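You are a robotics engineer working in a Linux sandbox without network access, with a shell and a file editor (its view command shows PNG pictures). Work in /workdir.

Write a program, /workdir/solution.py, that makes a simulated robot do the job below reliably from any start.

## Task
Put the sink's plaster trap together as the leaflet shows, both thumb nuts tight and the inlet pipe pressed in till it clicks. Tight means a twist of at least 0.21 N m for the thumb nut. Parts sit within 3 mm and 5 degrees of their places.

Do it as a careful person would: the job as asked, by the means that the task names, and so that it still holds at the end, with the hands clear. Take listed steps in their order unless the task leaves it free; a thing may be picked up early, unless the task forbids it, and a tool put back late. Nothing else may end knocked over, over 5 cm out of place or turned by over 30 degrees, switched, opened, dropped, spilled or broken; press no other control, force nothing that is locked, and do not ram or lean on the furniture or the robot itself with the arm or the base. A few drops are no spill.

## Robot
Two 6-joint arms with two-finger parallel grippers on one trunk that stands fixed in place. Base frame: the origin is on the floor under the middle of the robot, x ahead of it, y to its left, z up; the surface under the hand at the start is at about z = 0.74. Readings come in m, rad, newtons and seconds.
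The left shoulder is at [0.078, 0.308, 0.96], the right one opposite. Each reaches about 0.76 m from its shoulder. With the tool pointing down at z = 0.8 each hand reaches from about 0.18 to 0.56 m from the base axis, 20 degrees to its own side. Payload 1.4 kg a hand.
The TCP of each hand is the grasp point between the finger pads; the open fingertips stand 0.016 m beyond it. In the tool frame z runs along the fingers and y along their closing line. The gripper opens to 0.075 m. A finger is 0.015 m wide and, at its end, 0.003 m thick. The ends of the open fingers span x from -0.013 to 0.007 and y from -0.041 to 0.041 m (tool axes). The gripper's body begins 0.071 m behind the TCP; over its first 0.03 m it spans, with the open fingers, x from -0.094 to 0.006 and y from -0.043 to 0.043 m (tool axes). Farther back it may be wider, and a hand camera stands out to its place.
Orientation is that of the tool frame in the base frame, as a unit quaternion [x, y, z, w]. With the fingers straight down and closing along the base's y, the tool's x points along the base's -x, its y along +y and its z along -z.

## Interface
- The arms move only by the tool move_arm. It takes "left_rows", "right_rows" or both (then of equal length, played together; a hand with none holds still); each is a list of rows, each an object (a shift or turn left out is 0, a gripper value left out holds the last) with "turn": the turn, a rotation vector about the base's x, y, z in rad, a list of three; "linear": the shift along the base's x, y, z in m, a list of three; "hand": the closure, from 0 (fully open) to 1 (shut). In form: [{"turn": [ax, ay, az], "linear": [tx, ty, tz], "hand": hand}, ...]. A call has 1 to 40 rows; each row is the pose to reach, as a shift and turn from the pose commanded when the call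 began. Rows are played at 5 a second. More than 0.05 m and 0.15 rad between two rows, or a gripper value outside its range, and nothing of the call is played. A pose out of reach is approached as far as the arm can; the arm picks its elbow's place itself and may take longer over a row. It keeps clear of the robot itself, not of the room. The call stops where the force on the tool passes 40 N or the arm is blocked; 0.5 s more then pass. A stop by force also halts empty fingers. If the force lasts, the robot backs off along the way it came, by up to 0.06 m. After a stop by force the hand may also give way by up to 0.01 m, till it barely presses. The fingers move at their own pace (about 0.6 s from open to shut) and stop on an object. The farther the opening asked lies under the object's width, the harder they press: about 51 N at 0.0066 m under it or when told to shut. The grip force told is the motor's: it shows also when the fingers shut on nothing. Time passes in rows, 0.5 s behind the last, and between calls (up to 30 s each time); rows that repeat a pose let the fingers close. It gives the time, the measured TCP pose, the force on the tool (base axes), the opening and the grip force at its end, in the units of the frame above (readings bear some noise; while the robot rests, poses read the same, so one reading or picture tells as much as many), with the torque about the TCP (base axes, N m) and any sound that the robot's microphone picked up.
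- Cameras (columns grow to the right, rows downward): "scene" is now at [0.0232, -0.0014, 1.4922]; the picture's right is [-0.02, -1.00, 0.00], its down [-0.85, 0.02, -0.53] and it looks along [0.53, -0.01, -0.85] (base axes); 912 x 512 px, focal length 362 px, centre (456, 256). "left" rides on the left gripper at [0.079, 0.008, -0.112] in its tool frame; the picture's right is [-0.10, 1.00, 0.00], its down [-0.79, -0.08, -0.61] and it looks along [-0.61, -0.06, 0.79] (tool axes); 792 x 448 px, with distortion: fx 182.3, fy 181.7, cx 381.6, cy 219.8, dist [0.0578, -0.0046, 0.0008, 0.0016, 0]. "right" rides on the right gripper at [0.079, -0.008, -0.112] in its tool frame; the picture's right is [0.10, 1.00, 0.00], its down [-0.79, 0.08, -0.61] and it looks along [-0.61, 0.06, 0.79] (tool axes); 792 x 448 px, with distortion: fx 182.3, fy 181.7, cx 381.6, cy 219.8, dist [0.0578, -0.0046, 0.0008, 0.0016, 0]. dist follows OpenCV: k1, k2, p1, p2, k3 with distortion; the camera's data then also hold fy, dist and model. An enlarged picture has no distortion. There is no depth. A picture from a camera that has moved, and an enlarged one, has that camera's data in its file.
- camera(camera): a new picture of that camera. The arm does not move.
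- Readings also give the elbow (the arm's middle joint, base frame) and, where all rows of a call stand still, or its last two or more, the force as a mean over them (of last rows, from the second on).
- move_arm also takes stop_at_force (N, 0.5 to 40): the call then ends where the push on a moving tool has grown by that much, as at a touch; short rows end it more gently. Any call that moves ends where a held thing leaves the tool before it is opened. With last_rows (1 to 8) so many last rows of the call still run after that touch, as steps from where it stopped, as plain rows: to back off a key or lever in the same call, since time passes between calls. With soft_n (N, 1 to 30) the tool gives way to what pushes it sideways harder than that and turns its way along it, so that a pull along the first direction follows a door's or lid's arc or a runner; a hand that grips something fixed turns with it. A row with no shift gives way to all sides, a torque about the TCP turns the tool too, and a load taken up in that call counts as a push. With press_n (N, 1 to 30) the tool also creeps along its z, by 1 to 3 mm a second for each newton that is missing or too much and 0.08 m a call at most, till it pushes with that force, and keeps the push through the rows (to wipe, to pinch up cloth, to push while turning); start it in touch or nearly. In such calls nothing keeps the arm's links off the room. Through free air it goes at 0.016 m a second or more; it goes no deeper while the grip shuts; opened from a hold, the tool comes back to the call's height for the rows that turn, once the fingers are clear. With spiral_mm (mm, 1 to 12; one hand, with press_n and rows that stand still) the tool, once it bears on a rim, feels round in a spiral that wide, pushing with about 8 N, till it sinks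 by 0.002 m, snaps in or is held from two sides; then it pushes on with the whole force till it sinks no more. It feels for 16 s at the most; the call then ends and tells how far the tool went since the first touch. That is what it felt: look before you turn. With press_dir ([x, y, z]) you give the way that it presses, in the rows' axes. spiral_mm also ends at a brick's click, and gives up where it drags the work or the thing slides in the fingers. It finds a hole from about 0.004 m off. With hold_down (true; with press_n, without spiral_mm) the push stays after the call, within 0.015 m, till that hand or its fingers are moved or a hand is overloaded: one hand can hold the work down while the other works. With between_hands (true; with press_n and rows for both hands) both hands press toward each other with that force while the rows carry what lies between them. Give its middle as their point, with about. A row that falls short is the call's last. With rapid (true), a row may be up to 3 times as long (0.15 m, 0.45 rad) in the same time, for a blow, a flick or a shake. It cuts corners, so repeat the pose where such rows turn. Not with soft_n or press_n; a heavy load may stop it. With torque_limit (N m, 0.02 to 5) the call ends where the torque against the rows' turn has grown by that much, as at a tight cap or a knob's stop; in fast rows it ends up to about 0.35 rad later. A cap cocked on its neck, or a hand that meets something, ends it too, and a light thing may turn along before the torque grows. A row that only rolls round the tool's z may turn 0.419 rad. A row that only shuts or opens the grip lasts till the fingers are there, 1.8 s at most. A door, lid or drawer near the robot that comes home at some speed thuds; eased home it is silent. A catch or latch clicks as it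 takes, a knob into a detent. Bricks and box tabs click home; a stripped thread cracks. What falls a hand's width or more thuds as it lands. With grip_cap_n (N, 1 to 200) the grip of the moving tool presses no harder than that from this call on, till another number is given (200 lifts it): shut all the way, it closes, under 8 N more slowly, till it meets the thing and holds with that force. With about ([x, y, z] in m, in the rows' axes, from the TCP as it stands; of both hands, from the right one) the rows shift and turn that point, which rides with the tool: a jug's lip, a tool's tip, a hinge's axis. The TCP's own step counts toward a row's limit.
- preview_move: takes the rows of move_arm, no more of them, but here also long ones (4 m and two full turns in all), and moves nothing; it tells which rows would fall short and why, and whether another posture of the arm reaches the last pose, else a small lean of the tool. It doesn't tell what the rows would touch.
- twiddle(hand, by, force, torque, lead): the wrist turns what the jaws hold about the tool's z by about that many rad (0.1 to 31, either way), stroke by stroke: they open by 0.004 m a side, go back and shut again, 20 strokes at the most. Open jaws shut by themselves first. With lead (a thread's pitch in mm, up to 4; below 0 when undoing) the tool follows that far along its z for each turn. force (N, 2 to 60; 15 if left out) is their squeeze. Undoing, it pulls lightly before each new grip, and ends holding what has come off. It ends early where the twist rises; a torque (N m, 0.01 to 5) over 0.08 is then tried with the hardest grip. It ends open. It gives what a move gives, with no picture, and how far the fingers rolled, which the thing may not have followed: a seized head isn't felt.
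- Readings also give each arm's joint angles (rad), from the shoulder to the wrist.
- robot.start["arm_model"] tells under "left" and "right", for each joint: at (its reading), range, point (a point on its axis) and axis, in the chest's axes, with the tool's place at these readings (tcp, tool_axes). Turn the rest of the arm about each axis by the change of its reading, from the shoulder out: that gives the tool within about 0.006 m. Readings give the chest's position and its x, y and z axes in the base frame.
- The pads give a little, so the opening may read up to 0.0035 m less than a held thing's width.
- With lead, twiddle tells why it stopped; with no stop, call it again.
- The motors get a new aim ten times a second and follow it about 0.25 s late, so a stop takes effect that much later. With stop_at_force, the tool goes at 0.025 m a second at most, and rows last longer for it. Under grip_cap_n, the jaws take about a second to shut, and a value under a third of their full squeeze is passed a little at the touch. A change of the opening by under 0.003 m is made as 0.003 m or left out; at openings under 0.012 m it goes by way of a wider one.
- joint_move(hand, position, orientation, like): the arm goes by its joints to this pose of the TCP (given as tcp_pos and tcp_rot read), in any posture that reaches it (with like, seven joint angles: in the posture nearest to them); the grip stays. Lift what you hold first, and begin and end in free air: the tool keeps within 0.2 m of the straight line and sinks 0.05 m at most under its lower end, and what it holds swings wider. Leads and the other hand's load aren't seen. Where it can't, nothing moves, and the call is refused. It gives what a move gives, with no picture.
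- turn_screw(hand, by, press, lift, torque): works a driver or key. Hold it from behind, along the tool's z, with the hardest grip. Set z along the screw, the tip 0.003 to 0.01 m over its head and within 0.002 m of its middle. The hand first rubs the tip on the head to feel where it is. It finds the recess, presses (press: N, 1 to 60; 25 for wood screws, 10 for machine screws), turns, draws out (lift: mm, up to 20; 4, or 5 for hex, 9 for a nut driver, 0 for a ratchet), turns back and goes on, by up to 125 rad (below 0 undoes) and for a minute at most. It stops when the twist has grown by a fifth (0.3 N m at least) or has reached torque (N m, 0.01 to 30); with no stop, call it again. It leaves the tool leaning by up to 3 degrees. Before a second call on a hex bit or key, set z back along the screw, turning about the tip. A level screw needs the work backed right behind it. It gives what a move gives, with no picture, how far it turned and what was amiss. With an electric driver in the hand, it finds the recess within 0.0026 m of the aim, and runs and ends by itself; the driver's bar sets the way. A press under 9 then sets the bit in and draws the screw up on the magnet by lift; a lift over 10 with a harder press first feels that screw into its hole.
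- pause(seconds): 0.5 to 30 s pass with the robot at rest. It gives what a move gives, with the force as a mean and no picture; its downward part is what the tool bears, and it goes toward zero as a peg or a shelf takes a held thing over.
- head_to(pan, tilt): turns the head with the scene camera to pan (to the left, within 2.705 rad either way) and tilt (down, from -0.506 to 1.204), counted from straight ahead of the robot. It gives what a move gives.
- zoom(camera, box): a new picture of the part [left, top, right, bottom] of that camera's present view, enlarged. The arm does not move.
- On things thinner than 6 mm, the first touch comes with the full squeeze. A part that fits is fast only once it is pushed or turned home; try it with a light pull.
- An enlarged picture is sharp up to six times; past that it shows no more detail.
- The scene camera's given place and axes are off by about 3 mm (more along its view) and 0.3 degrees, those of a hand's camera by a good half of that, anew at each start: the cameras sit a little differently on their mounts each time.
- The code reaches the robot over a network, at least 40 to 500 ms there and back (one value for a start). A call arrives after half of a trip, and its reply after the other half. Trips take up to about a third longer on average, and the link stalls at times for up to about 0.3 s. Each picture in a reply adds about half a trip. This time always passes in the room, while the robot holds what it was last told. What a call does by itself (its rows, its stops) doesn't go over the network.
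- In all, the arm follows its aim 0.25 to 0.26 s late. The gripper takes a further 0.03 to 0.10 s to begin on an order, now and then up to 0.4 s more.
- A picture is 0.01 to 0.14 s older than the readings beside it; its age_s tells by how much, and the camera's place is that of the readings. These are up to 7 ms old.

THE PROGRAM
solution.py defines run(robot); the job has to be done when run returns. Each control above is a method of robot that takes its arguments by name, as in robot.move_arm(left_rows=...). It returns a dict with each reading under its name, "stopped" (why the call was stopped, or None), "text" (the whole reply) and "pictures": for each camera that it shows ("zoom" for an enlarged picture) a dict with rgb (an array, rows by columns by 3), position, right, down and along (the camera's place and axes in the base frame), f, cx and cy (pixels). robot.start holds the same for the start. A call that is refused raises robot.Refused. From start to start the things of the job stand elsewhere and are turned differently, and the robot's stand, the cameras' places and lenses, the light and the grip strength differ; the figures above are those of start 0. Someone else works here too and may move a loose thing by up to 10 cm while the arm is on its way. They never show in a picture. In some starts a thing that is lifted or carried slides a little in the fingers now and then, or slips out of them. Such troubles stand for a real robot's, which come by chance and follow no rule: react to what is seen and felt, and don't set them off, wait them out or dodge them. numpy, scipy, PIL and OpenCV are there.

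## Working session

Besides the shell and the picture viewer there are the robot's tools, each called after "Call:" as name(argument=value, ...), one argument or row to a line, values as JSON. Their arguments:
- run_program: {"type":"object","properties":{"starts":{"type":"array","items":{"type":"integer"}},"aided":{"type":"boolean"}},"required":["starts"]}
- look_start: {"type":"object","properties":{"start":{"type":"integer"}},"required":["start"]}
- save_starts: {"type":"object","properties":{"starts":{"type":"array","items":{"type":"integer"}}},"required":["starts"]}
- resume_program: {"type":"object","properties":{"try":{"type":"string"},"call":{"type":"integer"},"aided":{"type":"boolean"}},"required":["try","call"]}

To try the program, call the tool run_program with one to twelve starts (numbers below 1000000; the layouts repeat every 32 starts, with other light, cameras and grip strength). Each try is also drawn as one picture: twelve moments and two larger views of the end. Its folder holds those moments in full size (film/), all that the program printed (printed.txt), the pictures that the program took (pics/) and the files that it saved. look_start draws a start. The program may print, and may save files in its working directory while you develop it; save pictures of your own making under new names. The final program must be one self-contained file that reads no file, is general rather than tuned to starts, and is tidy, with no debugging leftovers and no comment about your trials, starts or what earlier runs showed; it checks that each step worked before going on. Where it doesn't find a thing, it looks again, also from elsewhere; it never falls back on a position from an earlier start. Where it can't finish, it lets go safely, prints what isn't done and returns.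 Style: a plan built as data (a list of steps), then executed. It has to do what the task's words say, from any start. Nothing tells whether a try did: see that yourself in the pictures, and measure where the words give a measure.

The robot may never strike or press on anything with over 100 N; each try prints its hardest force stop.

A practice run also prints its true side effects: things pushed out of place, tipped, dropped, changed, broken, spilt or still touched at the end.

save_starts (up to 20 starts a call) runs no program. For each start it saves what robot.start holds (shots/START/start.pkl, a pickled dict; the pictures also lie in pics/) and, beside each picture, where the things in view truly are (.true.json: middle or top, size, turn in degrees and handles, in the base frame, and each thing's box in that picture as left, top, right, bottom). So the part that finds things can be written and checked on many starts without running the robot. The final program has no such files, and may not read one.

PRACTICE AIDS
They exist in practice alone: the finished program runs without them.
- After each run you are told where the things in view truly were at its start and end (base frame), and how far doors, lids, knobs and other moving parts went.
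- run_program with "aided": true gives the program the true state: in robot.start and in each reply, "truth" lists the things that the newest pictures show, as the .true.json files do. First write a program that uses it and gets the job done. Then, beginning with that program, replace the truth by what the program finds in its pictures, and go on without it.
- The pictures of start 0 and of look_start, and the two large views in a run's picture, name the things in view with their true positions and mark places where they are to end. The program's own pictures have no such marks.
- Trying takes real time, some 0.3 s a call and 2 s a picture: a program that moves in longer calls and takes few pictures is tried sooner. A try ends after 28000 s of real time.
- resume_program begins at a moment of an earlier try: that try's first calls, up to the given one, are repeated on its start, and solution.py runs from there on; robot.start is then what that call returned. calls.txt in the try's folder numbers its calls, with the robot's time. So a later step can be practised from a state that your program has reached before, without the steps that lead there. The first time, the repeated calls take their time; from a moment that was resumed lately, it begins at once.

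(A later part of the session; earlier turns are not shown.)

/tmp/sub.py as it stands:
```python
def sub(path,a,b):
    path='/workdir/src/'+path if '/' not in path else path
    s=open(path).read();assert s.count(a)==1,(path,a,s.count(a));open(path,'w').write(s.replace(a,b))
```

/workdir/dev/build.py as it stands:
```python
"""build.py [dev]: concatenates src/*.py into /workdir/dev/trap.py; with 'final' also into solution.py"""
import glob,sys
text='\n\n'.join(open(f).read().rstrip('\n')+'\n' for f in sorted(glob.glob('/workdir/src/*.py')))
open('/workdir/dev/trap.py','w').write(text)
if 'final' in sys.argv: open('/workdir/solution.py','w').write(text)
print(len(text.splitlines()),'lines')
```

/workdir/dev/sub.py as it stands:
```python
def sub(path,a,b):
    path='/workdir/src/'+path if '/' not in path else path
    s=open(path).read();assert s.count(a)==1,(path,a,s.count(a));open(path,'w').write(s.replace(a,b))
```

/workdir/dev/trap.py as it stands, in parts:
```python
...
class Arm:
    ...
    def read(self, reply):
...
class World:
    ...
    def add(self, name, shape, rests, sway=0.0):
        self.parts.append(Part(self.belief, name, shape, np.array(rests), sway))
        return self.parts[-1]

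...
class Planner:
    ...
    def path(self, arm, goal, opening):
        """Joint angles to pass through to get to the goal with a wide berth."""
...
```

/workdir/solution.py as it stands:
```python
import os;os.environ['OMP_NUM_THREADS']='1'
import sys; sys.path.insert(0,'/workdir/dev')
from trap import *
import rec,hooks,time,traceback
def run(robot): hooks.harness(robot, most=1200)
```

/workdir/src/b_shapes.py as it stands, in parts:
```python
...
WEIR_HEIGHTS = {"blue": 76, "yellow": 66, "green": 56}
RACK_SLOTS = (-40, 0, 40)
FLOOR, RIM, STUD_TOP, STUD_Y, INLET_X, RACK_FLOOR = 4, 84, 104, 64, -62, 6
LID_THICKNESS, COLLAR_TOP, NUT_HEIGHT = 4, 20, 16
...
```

```bash
cd /workdir; cat src/c_vision.py
```

```text
# ---------------------------------------------------------------- pictures

DIRECTIONS = 8
COLOURS = ("dark", "pale", "red", "green", "blue", "yellow")


def ramp(value, low, high):
    return np.clip((value - low) / (high - low), 0, 1)


def edge_strength(slope, brightness):
    """How surely a slope of brightness per pixel is an edge, from 0 to 1."""
    contrast = (slope / (0.012 * brightness + 1.2)) ** 2
    return contrast / (contrast + 2) * (contrast > 0.5)


def widen(image, radius, rows=True):
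    size = 2 * int(round(radius)) + 1
    kernel = cv2.getStructuringElement(cv2.MORPH_ELLIPSE, (size, size)) if rows else np.ones((1, size))
    return cv2.blur(cv2.dilate(image, kernel), kernel.shape[::-1])


class View:
    """One picture without distortion, with the pose that its camera reported."""

    def __init__(self, camera, picture):
        self.camera = camera
        self.reported = from_axes(*(picture[key] for key in ("right", "down", "along", "position")))
        self.focal = picture["f"]
        self.centre = np.array([picture["cx"], picture["cy"]]) - 0.5
        self.rgb = cv2.GaussianBlur(np.asarray(picture["rgb"], np.float32), (0, 0), 0.8)
        self.size = np.array(self.rgb.shape[1::-1])

    def pixels(self, C, points):
        """Where points show that are given in a frame with the pose C before the camera."""
        p = apply(C, points)
        return p[..., :2] / np.maximum(p[..., 2:], 0.01) * self.focal + self.centre

    def shows(self, pixels, margin=4):
        return ((pixels > margin) & (pixels < self.size - 1 - margin)).all(-1)

    def outline(self, shape, C, step):
        """Visible edge points of a shape, fewer where an edge is foreshortened, with their pixels and
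        the edges' normals in the picture."""
        points, directions = shape.edges(inv(C)[:3, 3], step)
        pixels = self.pixels(C, points)
        along = self.pixels(C, points + directions * 1e-4) - pixels
        length = np.linalg.norm(along, axis=1) + 1e-12
        share = np.minimum(length / (0.6 * np.percentile(length, 90)), 1)
        kept = np.diff(np.floor(np.cumsum(share)), prepend=0) > 0
        return points[kept], pixels[kept], along[kept, ::-1] * (-1, 1) / length[kept, None]

    def edges_across(self, pixels, normals, reach):
        """Offsets and strengths of the edges on a line across each of the pixels."""
        steps = np.arange(-reach - 2, reach + 3)
        line = pixels[:, None] + normals[:, None] * steps[:, None]
        profile = 0
        for aside in (-2, 0, 2):
            spots = (line + normals[:, None, ::-1] * (-aside, aside)).astype(np.float32)
            profile += cv2.remap(self.rgb, spots, None, cv2.INTER_LINEAR,
                                 borderMode=cv2.BORDER_REPLICATE) / 3
        change = profile[:, 2:] - profile[:, :-2]
        slope = np.sqrt(np.einsum("ijk,ijk->ij", change, change) / 12)
        before, here, after = slope[:, :-2], slope[:, 1:-1], slope[:, 2:]
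        peak = (here >= before) & (here > after)
        offsets = steps[2:-2] + peak * 0.5 * (before - after) / np.minimum(before - 2 * here + after, -1e-6)
        return offsets, (peak * edge_strength(here, profile[:, 2:-2, 1])).astype(np.float32)

    def balanced(self):
        """The picture relative to the colour of the table, which is its commonest light one."""
        sample = self.rgb[::8, ::8].reshape(-1, 3)
        order = np.argsort(sample.min(1))
        return self.rgb / np.median(sample[order[len(order) * 6 // 10:len(order) * 9 // 10]], 0)

    def colours(self):
        """How well each pixel belongs to each of the colour classes."""
        r, g, b = self.balanced().transpose(2, 0, 1)
        light = (r + g + b) / 3 + 0.05
        return np.array([1 - ramp(light, 0.55, 0.9), ramp(light, 0.4, 0.7),
                         ramp((r - np.maximum(g, b)) / light, 0.25, 0.6),
                         ramp((g - np.maximum(r, b)) / light, 0.1, 0.3),
                         ramp((b - np.maximum(r, g)) / light, 0.2, 0.5),
                         ramp((np.minimum(r, g) - b) / light, 0.35, 0.7)], np.float32)

    def slopes(self):
        """Edge strength and the direction of the edge's normal at each pixel."""
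        dx, dy = (cv2.Sobel(self.rgb, cv2.CV_32F, *order, scale=1 / 8) for order in ((1, 0), (0, 1)))
        xx, yy, xy = (np.einsum("ijk,ijk->ij", a, b) / 3 for a, b in ((dx, dx), (dy, dy), (dx, dy)))
        return edge_strength(np.sqrt(xx + yy), self.rgb[..., 1]), np.arctan2(2 * xy, xx - yy) / 2


# ---------------------------------------------------------------- fitting a shape to a picture

@dataclass
class Fit:
    """A pose before the camera, what the edges tell about it, and how well they bear it out."""
    C: np.ndarray
    information: np.ndarray
    pull: np.ndarray
    support: float
    shown: float


def edge_model(view, shape, C, hidden):
    """The edge points in view, and how their pixels move across the edges with a twist of C."""
    points, pixels, normals = view.outline(shape, C, shape.step)
    p = apply(C, points)
    keep = view.shows(pixels) & (p[:, 2] > 0.03) & ~hidden(p)
    points, pixels, normals, p = points[keep], pixels[keep], normals[keep], p[keep]
    scale = view.focal / p[:, 2:]
    across = scale * np.c_[normals, -(normals * p[:, :2]).sum(1) / p[:, 2]] @ C[:3, :3]
    blur = np.hypot(0.7, 0.25 * MM * scale)
    return pixels, normals, np.c_[across, np.cross(points, across)], blur, keep.mean()


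def best_twist(view, pixels, normals, jacobian, blur, root):
    """Annealed random search for the twist, of covariance root @ root.T, that meets most edges."""
    rng = np.random.default_rng(0)
    some = rng.permutation(len(pixels))[:220]
    moves = (jacobian[some] @ root).astype(np.float32)
    spread = np.linalg.norm(moves, axis=1).mean()
    reach = int(min(170, 3 * spread + 5))
    strengths = view.edges_across(pixels[some], normals[some], reach)[1]
    starts = np.arange(len(some)) * (2 * reach + 1)
    guesses = np.vstack([np.zeros(6), rng.normal(size=(int(min(4000, 300 * spread)), 6))])
    finest = max(blur.mean(), 1)
    width = max(spread / 5, finest)
    while True:
        spots = np.clip(guesses.astype(np.float32) @ moves.T + (reach + 0.5), 0, 2 * reach).astype(np.int32)
        met = widen(strengths, width, rows=False).ravel()[spots + starts].mean(1)
        best = guesses[np.argsort(0.006 * (guesses ** 2).sum(1) - met)[:50]]
        if width <= finest:
            return root @ best[0]
        width = max(width / 1.5, finest)
        scatter = np.linalg.cholesky(inv(moves.T @ moves / len(some) / width ** 2 + np.eye(6)))
        guesses = np.vstack([best, np.repeat(best, 30, 0) + rng.normal(size=(1500, 6)) @ scatter.T * 0.7])


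def fit_edges(view, shape, expected, covariance, hidden):
    """Fit a shape that is expected at a pose before the camera; None where too little shows."""
    root = np.linalg.cholesky(covariance + 1e-12 * np.eye(6))
    prior, C = inv(root @ root.T), expected
    for share in (1.0, 0.25, 0, 0):
        pixels, normals, jacobian, blur, shown = edge_model(view, shape, C, hidden)
        if len(pixels) < 20:
            return None
        if share:
            C = C @ twist(best_twist(view, pixels, normals, jacobian, blur, root * share))
            continue
        offsets, strengths = view.edges_across(pixels, normals, int(6 * blur.mean() + 6))
        x, away, rows = np.zeros(6), untwist(inv(expected) @ C), np.arange(len(pixels))
        for slack in (2.0, 1.5, 1.2, 1.0, 1.0):
            weights = strengths * np.exp(-0.5 * ((offsets - (jacobian @ x)[:, None]) / (slack * blur)) ** 2)
            nearest = weights.argmax(1)
            weight, offset = weights[rows, nearest], offsets[rows, nearest]
            trust = weight / (0.6 * blur[:, 0]) ** 2 * min(1, 20 / (weight.sum() + 1e-9))
            information = (jacobian.T * trust) @ jacobian
            x = np.linalg.solve(information + 0.4 * prior, (jacobian.T * trust) @ offset - 0.4 * prior @ away)
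        C = C @ twist(x)
    chance = (strengths.mean(1) * 2.5 * blur[:, 0]).mean()
    pull = (jacobian.T * trust) @ (offset - jacobian @ x)
    return Fit(C, information, pull, weight.mean() - 0.5 * chance, shown)


def other_weir(view, shape, C, hidden):
    """Whether the top edge of a weir that was fitted shows the colour of another one."""
    (colour, marks), = shape.marks.items()
    top = marks[marks[:, 2] == marks[:, 2].max()]
    pixels = view.pixels(C, top)
    column, row = np.rint(pixels[view.shows(pixels) & ~hidden(apply(C, top))]).astype(int).T
    tint = dict(zip(COLOURS, view.colours()[:, row, column].sum(1)))
    return max(tint[other] for other in SLOTS) > max(tint[colour], 0.3 * len(row))


# ---------------------------------------------------------------- searching the table

class Search:
    """Looks for shapes on the table by sliding their colours and edges over one picture."""

    PAD = 160

    def __init__(self, view, camera_pose, region, cell=3 * MM):
        self.view, self.C, self.region, self.cell = view, inv(camera_pose), region, cell
        middle = np.append(np.mean(region, 0), TABLE)
        radius = max(1, 0.7 * cell * view.focal / apply(self.C, middle)[2])
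        strength, normal = view.slopes()
        layers = [widen(strength * np.cos(normal - k * np.pi / DIRECTIONS) ** 8, radius)
                  for k in range(DIRECTIONS)]
        layers = list(layers - 0.7 * np.mean(layers, 0)) + [widen(c, radius / 2) for c in view.colours()]
        self.layers = np.pad(np.array(layers, np.float32), ((0, 0), (self.PAD,) * 2, (self.PAD,) * 2))

    def index(self, pixels, layer=0):
        column, row = np.rint(pixels).astype(np.int32).T
        return (layer * self.layers.shape[1] + row) * self.layers.shape[2] + column

    def score(self, cells, template):
        return self.layers.take(cells[:, None] + template, mode="clip").mean(1)

    def candidates(self, shape, rests, count, tile=0.09):
        """The likeliest poses, best first; rests are the poses it can have at the table's origin."""
        grid = np.arange(-tile / 2, tile / 2, self.cell)
        shifts = np.array(list(product(grid, grid, [0])))
        corners = [np.arange(low + tile / 2, high + tile / 2, tile) for low, high in zip(*self.region)]
        found = []
        for x, y in product(*corners):
            middle = apply(rests[0], shape.middle) * Z + (x, y, TABLE)
            pixels = self.view.pixels(self.C, middle + shifts)
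            shown = np.flatnonzero(self.view.shows(pixels))
            cells, anchor = self.index(pixels[shown] + self.PAD), self.view.pixels(self.C, middle)
            for T in shifted(rests, (x, y, TABLE)) if len(shown) else ():
                tint = np.min([self.score(cells, self.index(
                    self.view.pixels(self.C @ T, points) - anchor, DIRECTIONS + COLOURS.index(colour)))
                    for colour, points in shape.marks.items()], 0)
                likely = np.flatnonzero(tint > 0.55)
                if len(likely):
                    _, pixels, normals = self.view.outline(shape, self.C @ T, 2.5 * shape.step)
                    layer = np.rint(np.arctan2(*normals.T[::-1]) / np.pi * DIRECTIONS).astype(int) % DIRECTIONS
                    score = np.zeros((len(grid),) * 2)
                    score.flat[shown[likely]] = self.score(cells[likely], self.index(pixels - anchor, layer)) * tint[likely]
                    peaks = np.flatnonzero((score == ndimage.maximum_filter(score, 7)) & (score > 0.12))
                    found += [(score.flat[peak], shifted(T, shifts[peak])) for peak in peaks]
        found.sort(key=lambda item: -item[0])
        chosen = []
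        for score, T in found:
            if all(np.linalg.norm(apply(T, shape.middle) - apply(U, shape.middle)) > 4 * self.cell
                   or shape.turn_between(T, U) > 40 * DEG for _, U in chosen):
                chosen.append((score, T))
            if len(chosen) == count:
                break
        return chosen
```

```bash
cd /workdir/dev; python3 - <<'EOF'
import ast,re,collections
src=open('trap.py').read()
tree=ast.parse(src)
words=collections.Counter(re.findall(r'[A-Za-z_][A-Za-z_0-9]*',src))
defs=set()
for n in ast.walk(tree):
    if isinstance(n,(ast.FunctionDef,ast.ClassDef)): defs.add(n.name)
    if isinstance(n,ast.Name) and isinstance(n.ctx,ast.Store): defs.add(n.id)
    if isinstance(n,ast.Attribute) and isinstance(n.ctx,ast.Store): defs.add(n.attr)
    if isinstance(n,ast.alias): defs.add(n.asname or n.name)
print([d for d in defs if words[d]<2])
for f in ast.walk(tree):
    if isinstance(f,ast.FunctionDef):
        loads={n.id for n in ast.walk(f) if isinstance(n,ast.Name) and isinstance(n.ctx,ast.Load)}
        stores={n.id for n in ast.walk(f) if isinstance(n,ast.Name) and isinstance(n.ctx,ast.Store)}|{a.arg for a in f.args.args}
        un=stores-loads-{'_','self'}
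        if un: print(f.name,un)
print(max(len(l) for l in src.splitlines()), sum(len(l)>120 for l in src.splitlines()))
EOF
grep -n -i -E "trial|start [0-9]|earlier run|debug|TODO|print\(" trap.py
```

```text
['__getitem__', 'RACK_SLOTS']
124 10
2239:                print(f"Done: {step.name}.")
2270:                print(f"Trying again: {trouble}.")
2281:        print(f"Stopping: {trouble}.")
2284:    print("Not done: " + "; ".join(step.name for step in steps) if steps else "The trap is put together.")
```

```bash
cd /workdir/dev; python3 - <<'EOF'
from sub import sub
sub('b_shapes.py','RACK_SLOTS = (-40, 0, 40)\n','')
EOF
grep -n RACK_SLOTS *.py | head -3; python3 build.py final; cp ../solution.py final_1220.py; python3 -c "import sys; sys.path.insert(0,'/workdir'); import solution; print('ok')"
```

```text
final_0630.py:294:RACK_SLOTS = (-40, 0, 40)
trap.py:294:RACK_SLOTS = (-40, 0, 40)
2283 lines
ok
```

Call:
run_program(
  starts=[28,29,30,31,365,366,367,368,369,370,371,372],
)

```text
start 28: the program ran to its end; ended at 1525 s after 712 calls; force stops 0; side effects: none; picture: runs/053_start28/film.png
truly, at the start (base frame, m): trap tank middle [0.631, -0.011, 0.792], turned -95.0 degrees; tall blue weir middle [0.55, 0.2, 0.784], turned -90.0 degrees; middle yellow weir middle [0.55, 0.16, 0.779], turned -90.0 degrees; low green weir middle [0.55, 0.24, 0.774], turned -90.0 degrees; strainer basket middle [0.547, -0.242, 0.778], turned 134.0 degrees; trap lid middle [0.438, 0.001, 0.753], turned -96.0 degrees; thumb nut middle [0.358, -0.141, 0.748], turned 155.0 degrees; thumb nut middle [0.523, -0.174, 0.748], turned -94.0 degrees; inlet pipe middle [0.393, -0.247, 0.759], turned -160.0 degrees; yellow pot middle [0.45, 0.402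, 0.754], turned -78.0 degrees; brown mailer right front ear middle [0.388, 0.549, 0.741], turned to -0.0 degrees (shut 90.0, open 0.0); brown mailer right inner wall middle [0.461, 0.484, 0.741], turned to 0.0 degrees (shut 90.0, open 0.0); brown mailer right wall top middle [0.461, 0.512, 0.741], turned to 0.0 degrees (shut 90.0, open 0.0); brown mailer right outer wall middle [0.461, 0.541, 0.741], turned to -0.0 degrees (shut 90.0, open 0.0); plaster tablet middle [0.535, 0.398, 0.75], turned -4.0 degrees; brown mailer front wall middle [0.387, 0.67, 0.741], turned to 0.0 degrees (shut 90.0, open 0.0)
truly, at the end (base frame, m): trap tank middle [0.431, -0.146, 0.792], turned -102.0 degrees; tall blue weir middle [0.44, -0.106, 0.782], turned -102.0 degrees; middle yellow weir middle [0.431, -0.146, 0.777], turned -102.0 degrees; low green weir middle [0.422, -0.186, 0.772], turned -102.0 degrees; strainer basket middle [0.446, -0.072, 0.782], turned -160.0 degrees; trap lid middle [0.433, -0.132, 0.837], turned -102.0 degrees; thumb nut middle [0.371, -0.119, 0.837], turned -48.0 degrees; thumb nut middle [0.496, -0.146, 0.837], turned -77.0 degrees; inlet pipe middle [0.445, -0.072, 0.858], turned -100.0 degrees; brown mailer right front ear middle [0.388, 0.549, 0.741], turned to -0.0 degrees (shut 90.0, open 0.0); yellow pot middle [0.45, 0.402, 0.754], turned -78.0 degrees; brown mailer right inner wall middle [0.461, 0.484, 0.741], turned to 0.0 degrees (shut 90.0, open 0.0); brown mailer right wall top middle [0.461, 0.512, 0.741], turned to 0.0 degrees (shut 90.0, open 0.0); brown mailer right outer wall middle [0.461, 0.541, 0.741], turned to -0.0 degrees (shut 90.0, open 0.0); brown mailer front wall middle [0.387, 0.67, 0.741], turned to 0.0 degrees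 (shut 90.0, open 0.0)
truly, parts that move: brown mailer right front ear turns from 90 (shut) to 0 (open) degrees: -0 at the start, -0 to -0 on the way, -0 at the end; brown mailer right inner wall turns from 90 (shut) to 0 (open) degrees: 0 at the start, 0 to 0 on the way, 0 at the end; brown mailer right wall top turns from 90 (shut) to 0 (open) degrees: 0 at the start, 0 to 0 on the way, 0 at the end; brown mailer right outer wall turns from 90 (shut) to 0 (open) degrees: -0 at the start, -0 to -0 on the way, -0 at the end; brown mailer front wall turns from 90 (shut) to 0 (open) degrees: 0 at the start, 0 to 0 on the way, 0 at the end; brown mailer right back ear turns from 90 (shut) to 0 (open) degrees: 0 at the start, 0 to 0 on the way, 0 at the end; brown mailer right lid wing turns from 90 (shut) to 0 (open) degrees: 0 at the start, 0 to 0 on the way, 0 at the end
Done: slide the green weir into its slots.
Done: slide the blue weir into its slots.
Done: slide the yellow weir into its slots.
Done: stand the basket in its ring.
Done: put the lid on.
Done: run the first nut down.
Done: run the second nut down and tighten it.
Done: tighten the first nut.
Done: press the inlet pipe in.
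The trap is put together.

start 29: the program ran to its end; ended at 1440 s after 712 calls; force stops 0; side effects: none; picture: runs/053_start29/film.png
truly, at the start (base frame, m): trap tank middle [0.523, 0.01, 0.792], turned -94.0 degrees; tall blue weir middle [0.45, 0.2, 0.784], turned -90.0 degrees; middle yellow weir middle [0.45, 0.16, 0.779], turned -90.0 degrees; low green weir middle [0.45, 0.24, 0.774], turned -90.0 degrees; strainer basket middle [0.53, -0.162, 0.778], turned 14.0 degrees; trap lid middle [0.33, 0.034, 0.753], turned -97.0 degrees; thumb nut middle [0.347, -0.199, 0.748], turned -33.0 degrees; thumb nut middle [0.278, -0.144, 0.748], turned -123.0 degrees; inlet pipe middle [0.429, -0.196, 0.759], turned 143.0 degrees; yellow pot middle [0.35, 0.402, 0.754], turned -78.0 degrees; brown mailer right inner wall middle [0.361, 0.484, 0.741], turned to 0.0 degrees (shut 90.0, open 0.0); brown mailer right front ear middle [0.288, 0.549, 0.741], turned to -0.0 degrees (shut 90.0, open 0.0); brown mailer right wall top middle [0.361, 0.512, 0.741], turned to 0.0 degrees (shut 90.0, open 0.0); brown mailer right outer wall middle [0.361, 0.541, 0.741], turned to -0.0 degrees (shut 90.0, open 0.0); plaster tablet middle [0.435, 0.398, 0.75], turned -4.0 degrees; brown mailer right back ear middle [0.434, 0.549, 0.741], turned to 0.0 degrees (shut 90.0, open 0.0)
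truly, at the end (base frame, m): trap tank middle [0.356, -0.053, 0.792], turned -143.0 degrees; tall blue weir middle [0.389, -0.028, 0.782], turned -143.0 degrees; middle yellow weir middle [0.356, -0.053, 0.777], turned -143.0 degrees; low green weir middle [0.323, -0.077, 0.772], turned -143.0 degrees; strainer basket middle [0.416, -0.007, 0.782], turned 38.0 degrees; trap lid middle [0.366, -0.045, 0.837], turned -143.0 degrees; thumb nut middle [0.406, -0.095, 0.837], turned 112.0 degrees; thumb nut middle [0.328, 0.006, 0.837], turned 24.0 degrees; inlet pipe middle [0.416, -0.007, 0.858], turned -144.0 degrees; brown mailer right front ear middle [0.288, 0.549, 0.741], turned to -0.0 degrees (shut 90.0, open 0.0); yellow pot middle [0.35, 0.402, 0.754], turned -78.0 degrees; brown mailer right inner wall middle [0.361, 0.484, 0.741], turned to 0.0 degrees (shut 90.0, open 0.0); brown mailer right wall top middle [0.361, 0.512, 0.741], turned to 0.0 degrees (shut 90.0, open 0.0); brown mailer right outer wall middle [0.361, 0.541, 0.741], turned to -0.0 degrees (shut 90.0, open 0.0); brown mailer front wall middle [0.287, 0.67, 0.741], turned to 0.0 degrees (shut 90.0, open 0.0); plaster tablet middle [0.435, 0.398, 0.75], turned -4.0 degrees
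truly, parts that move: brown mailer right inner wall turns from 90 (shut) to 0 (open) degrees: 0 at the start, 0 to 0 on the way, 0 at the end; brown mailer right front ear turns from 90 (shut) to 0 (open) degrees: -0 at the start, -0 to -0 on the way, -0 at the end; brown mailer right wall top turns from 90 (shut) to 0 (open) degrees: 0 at the start, 0 to 0 on the way, 0 at the end; brown mailer right outer wall turns from 90 (shut) to 0 (open) degrees: -0 at the start, -0 to -0 on the way, -0 at the end; brown mailer right back ear turns from 90 (shut) to 0 (open) degrees: 0 at the start, 0 to 0 on the way, 0 at the end; brown mailer front wall turns from 90 (shut) to 0 (open) degrees: 0 at the start, 0 to 0 on the way, 0 at the end; brown mailer right lid wing turns from 90 (shut) to 0 (open) degrees: 0 at the start, 0 to 0 on the way, 0 at the end
Done: slide the green weir into its slots.
Done: slide the blue weir into its slots.
Done: slide the yellow weir into its slots.
Done: stand the basket in its ring.
Done: put the lid on.
Trying again: the first nut is out of sight.
Trying again: the fingers do not get round the first nut.
Trying again: the first nut is out of sight.
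Done: run the first nut down.
Done: run the second nut down and tighten it.
Done: tighten the first nut.
Done: press the inlet pipe in.
The trap is put together.

start 30: the program ran to its end; ended at 278 s after 120 calls; force stops 0; side effects: none; picture: runs/053_start30/film.png
truly, at the start (base frame, m): trap tank middle [0.626, -0.051, 0.792], turned -92.0 degrees; tall blue weir middle [0.55, 0.15, 0.784], turned -90.0 degrees; middle yellow weir middle [0.55, 0.11, 0.779], turned -90.0 degrees; low green weir middle [0.55, 0.19, 0.774], turned -90.0 degrees; strainer basket middle [0.653, -0.287, 0.778], turned 51.0 degrees; trap lid middle [0.426, -0.046, 0.753], turned -95.0 degrees; thumb nut middle [0.392, -0.293, 0.748], turned 27.0 degrees; thumb nut middle [0.426, -0.239, 0.748], turned 49.0 degrees; inlet pipe middle [0.5, -0.25, 0.759], turned -21.0 degrees; brown mailer right front ear middle [0.388, 0.499, 0.741], turned to -0.0 degrees (shut 90.0, open 0.0); yellow pot middle [0.45, 0.352, 0.754], turned -78.0 degrees; brown mailer right inner wall middle [0.461, 0.434, 0.741], turned to 0.0 degrees (shut 90.0, open 0.0); brown mailer right wall top middle [0.461, 0.462, 0.741], turned to 0.0 degrees (shut 90.0, open 0.0); brown mailer right outer wall middle [0.461, 0.491, 0.741], turned to -0.0 degrees (shut 90.0, open 0.0); brown mailer front wall middle [0.386, 0.62, 0.741], turned to 0.0 degrees (shut 90.0, open 0.0); plaster tablet middle [0.535, 0.348, 0.75], turned -4.0 degrees
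truly, at the end (base frame, m): trap tank middle [0.433, -0.048, 0.792], turned -93.0 degrees; tall blue weir middle [0.55, 0.15, 0.784], turned -90.0 degrees; middle yellow weir middle [0.55, 0.11, 0.779], turned -90.0 degrees; low green weir middle [0.362, 0.137, 0.768], turned -150.0 degrees; strainer basket middle [0.653, -0.287, 0.778], turned 51.0 degrees; trap lid middle [0.414, 0.28, 0.753], turned 1.0 degrees; thumb nut middle [0.392, -0.293, 0.748], turned 27.0 degrees; thumb nut middle [0.426, -0.239, 0.748], turned 49.0 degrees; inlet pipe middle [0.5, -0.25, 0.759], turned -21.0 degrees; brown mailer right front ear middle [0.388, 0.499, 0.741], turned to -0.0 degrees (shut 90.0, open 0.0); brown mailer front wall middle [0.386, 0.62, 0.741], turned to 0.0 degrees (shut 90.0, open 0.0); yellow pot middle [0.45, 0.352, 0.754], turned -78.0 degrees; brown mailer right wall top middle [0.461, 0.462, 0.741], turned to 0.0 degrees (shut 90.0, open 0.0); brown mailer right inner wall middle [0.461, 0.434, 0.741], turned to 0.0 degrees (shut 90.0, open 0.0); brown mailer right outer wall middle [0.461, 0.491, 0.741], turned to -0.0 degrees (shut 90.0, open 0.0); brown mailer middle [0.461, 0.62, 0.741], turned -90.0 degrees
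truly, parts that move: brown mailer right front ear turns from 90 (shut) to 0 (open) degrees: -0 at the start, -0 to -0 on the way, -0 at the end; brown mailer right inner wall turns from 90 (shut) to 0 (open) degrees: 0 at the start, 0 to 0 on the way, 0 at the end; brown mailer right wall top turns from 90 (shut) to 0 (open) degrees: 0 at the start, 0 to 0 on the way, 0 at the end; brown mailer right outer wall turns from 90 (shut) to 0 (open) degrees: -0 at the start, -0 to -0 on the way, -0 at the end; brown mailer front wall turns from 90 (shut) to 0 (open) degrees: 0 at the start, 0 to 0 on the way, 0 at the end; brown mailer right back ear turns from 90 (shut) to 0 (open) degrees: 0 at the start, 0 to 0 on the way, 0 at the end; brown mailer right lid wing turns from 90 (shut) to 0 (open) degrees: 0 at the start, 0 to 0 on the way, 0 at the end
Trying again: the left arm does not reach the place.
Trying again: the left arm does not reach the place.
Trying again: the left arm does not reach the place.
Trying again: the left arm does not reach the place.
Trying again: the left arm does not reach the place.
Trying again: the left arm does not reach the place.
Trying again: the left arm does not reach the place.
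Trying again: the left arm does not reach the place.
Stopping: too many tries.
Not done: slide the green weir into its slots; slide the blue weir into its slots; slide the yellow weir into its slots; stand the basket in its ring; put the lid on; run the first nut down; run the second nut down and tighten it; tighten the first nut; press the inlet pipe in

start 31: the program ran to its end; ended at 1538 s after 737 calls; force stops 0; side effects: none; picture: runs/053_start31/film.png
truly, at the start (base frame, m): trap tank middle [0.576, -0.001, 0.792], turned -90.0 degrees; tall blue weir middle [0.5, 0.2, 0.784], turned -90.0 degrees; middle yellow weir middle [0.5, 0.16, 0.779], turned -90.0 degrees; low green weir middle [0.5, 0.24, 0.774], turned -90.0 degrees; strainer basket middle [0.616, -0.228, 0.778], turned 21.0 degrees; trap lid middle [0.381, 0.0, 0.753], turned -88.0 degrees; thumb nut middle [0.411, -0.188, 0.748], turned -102.0 degrees; thumb nut middle [0.507, -0.186, 0.748], turned 52.0 degrees; inlet pipe middle [0.317, -0.195, 0.759], turned 96.0 degrees; yellow pot middle [0.4, 0.402, 0.754], turned -78.0 degrees; brown mailer right front ear middle [0.338, 0.549, 0.741], turned to -0.0 degrees (shut 90.0, open 0.0); brown mailer right inner wall middle [0.411, 0.484, 0.741], turned to 0.0 degrees (shut 90.0, open 0.0); brown mailer right wall top middle [0.411, 0.512, 0.741], turned to 0.0 degrees (shut 90.0, open 0.0); brown mailer right outer wall middle [0.411, 0.541, 0.741], turned to -0.0 degrees (shut 90.0, open 0.0); plaster tablet middle [0.485, 0.398, 0.75], turned -4.0 degrees; brown mailer right back ear middle [0.484, 0.549, 0.741], turned to 0.0 degrees (shut 90.0, open 0.0)
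truly, at the end (base frame, m): trap tank middle [0.373, 0.233, 0.792], turned -99.0 degrees; tall blue weir middle [0.38, 0.273, 0.782], turned -99.0 degrees; middle yellow weir middle [0.373, 0.232, 0.777], turned -99.0 degrees; low green weir middle [0.367, 0.192, 0.772], turned -99.0 degrees; strainer basket middle [0.384, 0.307, 0.782], turned 73.0 degrees; trap lid middle [0.374, 0.246, 0.837], turned -99.0 degrees; thumb nut middle [0.312, 0.256, 0.837], turned -4.0 degrees; thumb nut middle [0.438, 0.236, 0.837], turned 47.0 degrees; inlet pipe middle [0.384, 0.308, 0.858], turned -116.0 degrees; brown mailer right front ear middle [0.338, 0.549, 0.741], turned to -0.0 degrees (shut 90.0, open 0.0); yellow pot middle [0.4, 0.402, 0.754], turned -78.0 degrees; brown mailer right inner wall middle [0.411, 0.484, 0.741], turned to 0.0 degrees (shut 90.0, open 0.0); brown mailer right wall top middle [0.411, 0.512, 0.741], turned to 0.0 degrees (shut 90.0, open 0.0); brown mailer right outer wall middle [0.411, 0.541, 0.741], turned to -0.0 degrees (shut 90.0, open 0.0); brown mailer front wall middle [0.337, 0.67, 0.741], turned to 0.0 degrees (shut 90.0, open 0.0); plaster tablet middle [0.485, 0.398, 0.75], turned -4.0 degrees
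truly, parts that move: brown mailer right front ear turns from 90 (shut) to 0 (open) degrees: -0 at the start, -0 to -0 on the way, -0 at the end; brown mailer right inner wall turns from 90 (shut) to 0 (open) degrees: 0 at the start, 0 to 0 on the way, 0 at the end; brown mailer right wall top turns from 90 (shut) to 0 (open) degrees: 0 at the start, 0 to 0 on the way, 0 at the end; brown mailer right outer wall turns from 90 (shut) to 0 (open) degrees: -0 at the start, -0 to -0 on the way, -0 at the end; brown mailer right back ear turns from 90 (shut) to 0 (open) degrees: 0 at the start, 0 to 0 on the way, 0 at the end; brown mailer front wall turns from 90 (shut) to 0 (open) degrees: 0 at the start, 0 to 0 on the way, 0 at the end; brown mailer right lid wing turns from 90 (shut) to 0 (open) degrees: 0 at the start, 0 to 0 on the way, 0 at the end
Done: slide the green weir into its slots.
Done: slide the blue weir into its slots.
Done: slide the yellow weir into its slots.
Done: stand the basket in its ring.
Done: put the lid on.
Done: run the first nut down.
Done: run the second nut down and tighten it.
Done: tighten the first nut.
Done: press the inlet pipe in.
The trap is put together.

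start 365: the program ran to its end; ended at 1264 s after 688 calls; force stops 0; side effects: none; picture: runs/053_start365/film.png
truly, at the start (base frame, m): trap tank middle [0.576, -0.117, 0.792], turned -89.0 degrees; tall blue weir middle [0.5, 0.1, 0.784], turned -90.0 degrees; middle yellow weir middle [0.5, 0.06, 0.779], turned -90.0 degrees; low green weir middle [0.5, 0.14, 0.774], turned -90.0 degrees; strainer basket middle [0.446, -0.265, 0.778], turned 23.0 degrees; trap lid middle [0.372, -0.072, 0.753], turned 104.0 degrees; thumb nut middle [0.376, -0.278, 0.748], turned 55.0 degrees; thumb nut middle [0.534, -0.328, 0.748], turned 59.0 degrees; inlet pipe middle [0.653, -0.274, 0.759], turned 15.0 degrees; brown mailer right front ear middle [0.338, 0.449, 0.741], turned to -0.0 degrees (shut 90.0, open 0.0); yellow pot middle [0.4, 0.302, 0.754], turned -78.0 degrees; brown mailer right inner wall middle [0.411, 0.384, 0.741], turned to 0.0 degrees (shut 90.0, open 0.0); brown mailer right wall top middle [0.411, 0.412, 0.741], turned to 0.0 degrees (shut 90.0, open 0.0); brown mailer right outer wall middle [0.411, 0.441, 0.741], turned to -0.0 degrees (shut 90.0, open 0.0); brown mailer front wall middle [0.337, 0.57, 0.741], turned to 0.0 degrees (shut 90.0, open 0.0); brown mailer right back ear middle [0.484, 0.449, 0.741], turned to 0.0 degrees (shut 90.0, open 0.0)
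truly, at the end (base frame, m): trap tank middle [0.394, -0.108, 0.792], turned -116.0 degrees; tall blue weir middle [0.412, -0.071, 0.782], turned -116.0 degrees; middle yellow weir middle [0.394, -0.108, 0.777], turned -116.0 degrees; low green weir middle [0.375, -0.145, 0.772], turned -116.0 degrees; strainer basket middle [0.427, -0.04, 0.782], turned 61.0 degrees; trap lid middle [0.399, -0.096, 0.837], turned -116.0 degrees; thumb nut middle [0.342, -0.068, 0.837], turned -167.0 degrees; thumb nut middle [0.457, -0.124, 0.837], turned 97.0 degrees; inlet pipe middle [0.426, -0.041, 0.858], turned -42.0 degrees; brown mailer right front ear middle [0.338, 0.449, 0.741], turned to -0.0 degrees (shut 90.0, open 0.0); brown mailer front wall middle [0.337, 0.57, 0.741], turned to 0.0 degrees (shut 90.0, open 0.0); brown mailer right outer wall middle [0.411, 0.441, 0.741], turned to -0.0 degrees (shut 90.0, open 0.0); brown mailer right wall top middle [0.411, 0.412, 0.741], turned to 0.0 degrees (shut 90.0, open 0.0); brown mailer right inner wall middle [0.411, 0.384, 0.741], turned to 0.0 degrees (shut 90.0, open 0.0); brown mailer middle [0.411, 0.57, 0.741], turned -90.0 degrees; yellow pot middle [0.4, 0.302, 0.754], turned -78.0 degrees
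truly, parts that move: brown mailer right front ear turns from 90 (shut) to 0 (open) degrees: -0 at the start, -0 to -0 on the way, -0 at the end; brown mailer right inner wall turns from 90 (shut) to 0 (open) degrees: 0 at the start, 0 to 0 on the way, 0 at the end; brown mailer right wall top turns from 90 (shut) to 0 (open) degrees: 0 at the start, 0 to 0 on the way, 0 at the end; brown mailer right outer wall turns from 90 (shut) to 0 (open) degrees: -0 at the start, -0 to -0 on the way, -0 at the end; brown mailer front wall turns from 90 (shut) to 0 (open) degrees: 0 at the start, 0 to 0 on the way, 0 at the end; brown mailer right back ear turns from 90 (shut) to 0 (open) degrees: 0 at the start, 0 to 0 on the way, 0 at the end; brown mailer right lid wing turns from 90 (shut) to 0 (open) degrees: 0 at the start, 0 to 0 on the way, 0 at the end
Done: slide the green weir into its slots.
Done: slide the blue weir into its slots.
Done: slide the yellow weir into its slots.
Done: stand the basket in its ring.
Done: put the lid on.
Done: run the first nut down.
Done: run the second nut down and tighten it.
Done: tighten the first nut.
Done: press the inlet pipe in.
The trap is put together.

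start 366: the program ran to its end; ended at 1535 s after 781 calls; force stops 0; side effects: none; picture: runs/053_start366/film.png
truly, at the start (base frame, m): trap tank middle [0.523, -0.061, 0.792], turned -100.0 degrees; tall blue weir middle [0.45, 0.15, 0.784], turned -90.0 degrees; middle yellow weir middle [0.45, 0.11, 0.779], turned -90.0 degrees; low green weir middle [0.45, 0.19, 0.774], turned -90.0 degrees; strainer basket middle [0.45, -0.256, 0.778], turned 76.0 degrees; trap lid middle [0.338, -0.045, 0.753], turned -90.0 degrees; thumb nut middle [0.335, -0.251, 0.748], turned -14.0 degrees; thumb nut middle [0.394, -0.194, 0.748], turned 97.0 degrees; inlet pipe middle [0.582, -0.253, 0.759], turned -114.0 degrees; yellow pot middle [0.35, 0.352, 0.754], turned -78.0 degrees; brown mailer right inner wall middle [0.361, 0.434, 0.741], turned to 0.0 degrees (shut 90.0, open 0.0); brown mailer right wall top middle [0.361, 0.462, 0.741], turned to 0.0 degrees (shut 90.0, open 0.0); brown mailer right front ear middle [0.288, 0.499, 0.741], turned to -0.0 degrees (shut 90.0, open 0.0); brown mailer right outer wall middle [0.361, 0.491, 0.741], turned to -0.0 degrees (shut 90.0, open 0.0); plaster tablet middle [0.435, 0.348, 0.75], turned -4.0 degrees; brown mailer right back ear middle [0.434, 0.499, 0.741], turned to 0.0 degrees (shut 90.0, open 0.0)
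truly, at the end (base frame, m): trap tank middle [0.333, -0.084, 0.792], turned -74.0 degrees; tall blue weir middle [0.322, -0.044, 0.782], turned -74.0 degrees; middle yellow weir middle [0.333, -0.083, 0.777], turned -74.0 degrees; low green weir middle [0.344, -0.123, 0.772], turned -74.0 degrees; strainer basket middle [0.313, -0.012, 0.782], turned 151.0 degrees; trap lid middle [0.329, -0.071, 0.837], turned -75.0 degrees; thumb nut middle [0.268, -0.089, 0.837], turned -22.0 degrees; thumb nut middle [0.391, -0.054, 0.837], turned -39.0 degrees; inlet pipe middle [0.312, -0.011, 0.858], turned 74.0 degrees; brown mailer right front ear middle [0.288, 0.499, 0.741], turned to -0.0 degrees (shut 90.0, open 0.0); yellow pot middle [0.35, 0.352, 0.754], turned -78.0 degrees; brown mailer right wall top middle [0.361, 0.462, 0.741], turned to 0.0 degrees (shut 90.0, open 0.0); brown mailer right inner wall middle [0.361, 0.434, 0.741], turned to 0.0 degrees (shut 90.0, open 0.0); brown mailer right outer wall middle [0.361, 0.491, 0.741], turned to -0.0 degrees (shut 90.0, open 0.0); brown mailer front wall middle [0.287, 0.62, 0.741], turned to 0.0 degrees (shut 90.0, open 0.0); brown mailer middle [0.361, 0.62, 0.741], turned -90.0 degrees
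truly, parts that move: brown mailer right inner wall turns from 90 (shut) to 0 (open) degrees: 0 at the start, 0 to 0 on the way, 0 at the end; brown mailer right wall top turns from 90 (shut) to 0 (open) degrees: 0 at the start, 0 to 0 on the way, 0 at the end; brown mailer right front ear turns from 90 (shut) to 0 (open) degrees: -0 at the start, -0 to -0 on the way, -0 at the end; brown mailer right outer wall turns from 90 (shut) to 0 (open) degrees: -0 at the start, -0 to -0 on the way, -0 at the end; brown mailer right back ear turns from 90 (shut) to 0 (open) degrees: 0 at the start, 0 to 0 on the way, 0 at the end; brown mailer front wall turns from 90 (shut) to 0 (open) degrees: 0 at the start, 0 to 0 on the way, 0 at the end; brown mailer right lid wing turns from 90 (shut) to 0 (open) degrees: 0 at the start, 0 to 0 on the way, 0 at the end
Done: slide the green weir into its slots.
Done: slide the blue weir into its slots.
Done: slide the yellow weir into its slots.
Done: stand the basket in its ring.
Trying again: the lid is not in the fingers.
Done: put the lid on.
Done: run the first nut down.
Trying again: the right arm finds no free way.
Done: run the second nut down and tighten it.
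Done: tighten the first nut.
Done: press the inlet pipe in.
The trap is put together.

start 367: the program ran to its end; ended at 1392 s after 718 calls; force stops 0; side effects: none; picture: runs/053_start367/film.png
truly, at the start (base frame, m): trap tank middle [0.574, -0.001, 0.792], turned -89.0 degrees; tall blue weir middle [0.5, 0.2, 0.784], turned -90.0 degrees; middle yellow weir middle [0.5, 0.16, 0.779], turned -90.0 degrees; low green weir middle [0.5, 0.24, 0.774], turned -90.0 degrees; strainer basket middle [0.625, -0.162, 0.778], turned 21.0 degrees; trap lid middle [0.374, 0.004, 0.753], turned -113.0 degrees; thumb nut middle [0.573, -0.228, 0.748], turned 58.0 degrees; thumb nut middle [0.506, -0.207, 0.748], turned -143.0 degrees; inlet pipe middle [0.385, -0.186, 0.759], turned 44.0 degrees; yellow pot middle [0.4, 0.402, 0.754], turned -78.0 degrees
truly, at the end (base frame, m): trap tank middle [0.363, 0.222, 0.792], turned -99.0 degrees; tall blue weir middle [0.369, 0.263, 0.782], turned -99.0 degrees; middle yellow weir middle [0.362, 0.222, 0.777], turned -99.0 degrees; low green weir middle [0.356, 0.182, 0.772], turned -99.0 degrees; strainer basket middle [0.374, 0.297, 0.782], turned 71.0 degrees; trap lid middle [0.364, 0.235, 0.837], turned -99.0 degrees; thumb nut middle [0.428, 0.225, 0.837], turned 85.0 degrees; thumb nut middle [0.302, 0.245, 0.837], turned -32.0 degrees; inlet pipe middle [0.373, 0.297, 0.858], turned -7.0 degrees; brown mailer right front ear middle [0.338, 0.549, 0.741], turned to -0.0 degrees (shut 90.0, open 0.0); yellow pot middle [0.4, 0.402, 0.754], turned -78.0 degrees; brown mailer right inner wall middle [0.411, 0.484, 0.741], turned to 0.0 degrees (shut 90.0, open 0.0); brown mailer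 right wall top middle [0.411, 0.512, 0.741], turned to 0.0 degrees (shut 90.0, open 0.0); brown mailer right outer wall middle [0.411, 0.541, 0.741], turned to -0.0 degrees (shut 90.0, open 0.0); brown mailer front wall middle [0.337, 0.67, 0.741], turned to 0.0 degrees (shut 90.0, open 0.0); plaster tablet middle [0.485, 0.398, 0.75], turned -4.0 degrees
truly, parts that move: brown mailer right front ear turns from 90 (shut) to 0 (open) degrees: -0 at the start, -0 to -0 on the way, -0 at the end; brown mailer right inner wall turns from 90 (shut) to 0 (open) degrees: 0 at the start, 0 to 0 on the way, 0 at the end; brown mailer right wall top turns from 90 (shut) to 0 (open) degrees: 0 at the start, 0 to 0 on the way, 0 at the end; brown mailer right outer wall turns from 90 (shut) to 0 (open) degrees: -0 at the start, -0 to -0 on the way, -0 at the end; brown mailer front wall turns from 90 (shut) to 0 (open) degrees: 0 at the start, 0 to 0 on the way, 0 at the end; brown mailer right back ear turns from 90 (shut) to 0 (open) degrees: 0 at the start, 0 to 0 on the way, 0 at the end; brown mailer right lid wing turns from 90 (shut) to 0 (open) degrees: 0 at the start, 0 to 0 on the way, 0 at the end
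Done: slide the green weir into its slots.
Done: slide the blue weir into its slots.
Done: slide the yellow weir into its slots.
Done: stand the basket in its ring.
Done: put the lid on.
Done: run the first nut down.
Done: run the second nut down and tighten it.
Done: tighten the first nut.
Done: press the inlet pipe in.
The trap is put together.

start 368: the program ran to its end; ended at 1419 s after 722 calls; force stops 0; side effects: none; picture: runs/053_start368/film.png
truly, at the start (base frame, m): trap tank middle [0.627, -0.001, 0.792], turned -98.0 degrees; tall blue weir middle [0.55, 0.2, 0.784], turned -90.0 degrees; middle yellow weir middle [0.55, 0.16, 0.779], turned -90.0 degrees; low green weir middle [0.55, 0.24, 0.774], turned -90.0 degrees; strainer basket middle [0.561, -0.208, 0.778], turned -5.0 degrees; trap lid middle [0.422, -0.024, 0.753], turned -86.0 degrees; thumb nut middle [0.711, -0.154, 0.748], turned 78.0 degrees; thumb nut middle [0.475, -0.235, 0.748], turned 134.0 degrees; inlet pipe middle [0.356, -0.204, 0.759], turned 121.0 degrees; yellow pot middle [0.45, 0.402, 0.754], turned -78.0 degrees; brown mailer right front ear middle [0.388, 0.549, 0.741], turned to -0.0 degrees (shut 90.0, open 0.0); brown mailer right inner wall middle [0.461, 0.484, 0.741], turned to 0.0 degrees (shut 90.0, open 0.0); brown mailer right wall top middle [0.461, 0.512, 0.741], turned to 0.0 degrees (shut 90.0, open 0.0); brown mailer right outer wall middle [0.461, 0.541, 0.741], turned to -0.0 degrees (shut 90.0, open 0.0); plaster tablet middle [0.535, 0.398, 0.75], turned -4.0 degrees; brown mailer front wall middle [0.386, 0.67, 0.741], turned to 0.0 degrees (shut 90.0, open 0.0)
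truly, at the end (base frame, m): trap tank middle [0.426, 0.233, 0.792], turned -99.0 degrees; tall blue weir middle [0.433, 0.274, 0.782], turned -99.0 degrees; middle yellow weir middle [0.426, 0.233, 0.777], turned -100.0 degrees; low green weir middle [0.419, 0.193, 0.772], turned -99.0 degrees; strainer basket middle [0.438, 0.308, 0.782], turned -62.0 degrees; trap lid middle [0.427, 0.246, 0.837], turned -99.0 degrees; thumb nut middle [0.491, 0.236, 0.837], turned 168.0 degrees; thumb nut middle [0.365, 0.257, 0.837], turned -144.0 degrees; inlet pipe middle [0.437, 0.308, 0.858], turned -144.0 degrees; brown mailer right front ear middle [0.388, 0.549, 0.741], turned to -0.0 degrees (shut 90.0, open 0.0); yellow pot middle [0.45, 0.402, 0.754], turned -78.0 degrees; brown mailer right inner wall middle [0.461, 0.484, 0.741], turned to 0.0 degrees (shut 90.0, open 0.0); brown mailer right wall top middle [0.461, 0.512, 0.741], turned to 0.0 degrees (shut 90.0, open 0.0); brown mailer right outer wall middle [0.461, 0.541, 0.741], turned to -0.0 degrees (shut 90.0, open 0.0); brown mailer front wall middle [0.386, 0.67, 0.741], turned to 0.0 degrees (shut 90.0, open 0.0); plaster tablet middle [0.535, 0.398, 0.75], turned -4.0 degrees
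truly, parts that move: brown mailer right front ear turns from 90 (shut) to 0 (open) degrees: -0 at the start, -0 to -0 on the way, -0 at the end; brown mailer right inner wall turns from 90 (shut) to 0 (open) degrees: 0 at the start, 0 to 0 on the way, 0 at the end; brown mailer right wall top turns from 90 (shut) to 0 (open) degrees: 0 at the start, 0 to 0 on the way, 0 at the end; brown mailer right outer wall turns from 90 (shut) to 0 (open) degrees: -0 at the start, -0 to -0 on the way, -0 at the end; brown mailer front wall turns from 90 (shut) to 0 (open) degrees: 0 at the start, 0 to 0 on the way, 0 at the end; brown mailer right back ear turns from 90 (shut) to 0 (open) degrees: 0 at the start, 0 to 0 on the way, 0 at the end; brown mailer right lid wing turns from 90 (shut) to 0 (open) degrees: 0 at the start, 0 to 0 on the way, 0 at the end
Done: slide the green weir into its slots.
Done: slide the blue weir into its slots.
Done: slide the yellow weir into its slots.
Trying again: the basket is not where it was.
Done: stand the basket in its ring.
Done: put the lid on.
Done: run the first nut down.
Done: run the second nut down and tighten it.
Done: tighten the first nut.
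Done: press the inlet pipe in.
The trap is put together.

start 369: the program ran to its end; ended at 1283 s after 695 calls; force stops 0; side effects: none; picture: runs/053_start369/film.png
truly, at the start (base frame, m): trap tank middle [0.535, 0.011, 0.792], turned -92.0 degrees; tall blue weir middle [0.45, 0.2, 0.784], turned -90.0 degrees; middle yellow weir middle [0.45, 0.16, 0.779], turned -90.0 degrees; low green weir middle [0.45, 0.24, 0.774], turned -90.0 degrees; strainer basket middle [0.578, -0.21, 0.778], turned -176.0 degrees; trap lid middle [0.349, -0.042, 0.753], turned 90.0 degrees; thumb nut middle [0.35, -0.251, 0.748], turned 46.0 degrees; thumb nut middle [0.574, -0.147, 0.748], turned -65.0 degrees; inlet pipe middle [0.434, -0.184, 0.759], turned 155.0 degrees; yellow pot middle [0.35, 0.402, 0.754], turned -78.0 degrees; brown mailer right inner wall middle [0.361, 0.484, 0.741], turned to 0.0 degrees (shut 90.0, open 0.0); brown mailer right wall top middle [0.361, 0.512, 0.741], turned to 0.0 degrees (shut 90.0, open 0.0); brown mailer right front ear middle [0.288, 0.549, 0.741], turned to -0.0 degrees (shut 90.0, open 0.0); brown mailer right outer wall middle [0.361, 0.541, 0.741], turned to -0.0 degrees (shut 90.0, open 0.0); plaster tablet middle [0.435, 0.398, 0.75], turned -4.0 degrees; brown mailer right back ear middle [0.434, 0.549, 0.741], turned to 0.0 degrees (shut 90.0, open 0.0)
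truly, at the end (base frame, m): trap tank middle [0.344, -0.071, 0.792], turned -110.0 degrees; tall blue weir middle [0.359, -0.032, 0.782], turned -110.0 degrees; middle yellow weir middle [0.345, -0.071, 0.777], turned -110.0 degrees; low green weir middle [0.33, -0.109, 0.772], turned -110.0 degrees; strainer basket middle [0.37, 0.001, 0.782], turned -138.0 degrees; trap lid middle [0.349, -0.058, 0.837], turned -111.0 degrees; thumb nut middle [0.289, -0.036, 0.837], turned 167.0 degrees; thumb nut middle [0.409, -0.08, 0.837], turned 53.0 degrees; inlet pipe middle [0.37, 0.0, 0.858], turned 6.0 degrees; brown mailer right front ear middle [0.288, 0.549, 0.741], turned to -0.0 degrees (shut 90.0, open 0.0); yellow pot middle [0.35, 0.402, 0.754], turned -78.0 degrees; brown mailer right inner wall middle [0.361, 0.484, 0.741], turned to 0.0 degrees (shut 90.0, open 0.0); brown mailer right wall top middle [0.361, 0.512, 0.741], turned to 0.0 degrees (shut 90.0, open 0.0); brown mailer right outer wall middle [0.361, 0.541, 0.741], turned to -0.0 degrees (shut 90.0, open 0.0); brown mailer front wall middle [0.287, 0.67, 0.741], turned to 0.0 degrees (shut 90.0, open 0.0); plaster tablet middle [0.435, 0.398, 0.75], turned -4.0 degrees
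truly, parts that move: brown mailer right inner wall turns from 90 (shut) to 0 (open) degrees: 0 at the start, 0 to 0 on the way, 0 at the end; brown mailer right wall top turns from 90 (shut) to 0 (open) degrees: 0 at the start, 0 to 0 on the way, 0 at the end; brown mailer right front ear turns from 90 (shut) to 0 (open) degrees: -0 at the start, -0 to -0 on the way, -0 at the end; brown mailer right outer wall turns from 90 (shut) to 0 (open) degrees: -0 at the start, -0 to -0 on the way, -0 at the end; brown mailer right back ear turns from 90 (shut) to 0 (open) degrees: 0 at the start, 0 to 0 on the way, 0 at the end; brown mailer front wall turns from 90 (shut) to 0 (open) degrees: 0 at the start, 0 to 0 on the way, 0 at the end; brown mailer right lid wing turns from 90 (shut) to 0 (open) degrees: 0 at the start, 0 to 0 on the way, 0 at the end
Done: slide the green weir into its slots.
Done: slide the blue weir into its slots.
Done: slide the yellow weir into its slots.
Done: stand the basket in its ring.
Done: put the lid on.
Done: run the first nut down.
Done: run the second nut down and tighten it.
Done: tighten the first nut.
Done: press the inlet pipe in.
The trap is put together.

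start 370: the program ran to its end; ended at 1368 s after 691 calls; force stops 0; side effects: none; picture: runs/053_start370/film.png
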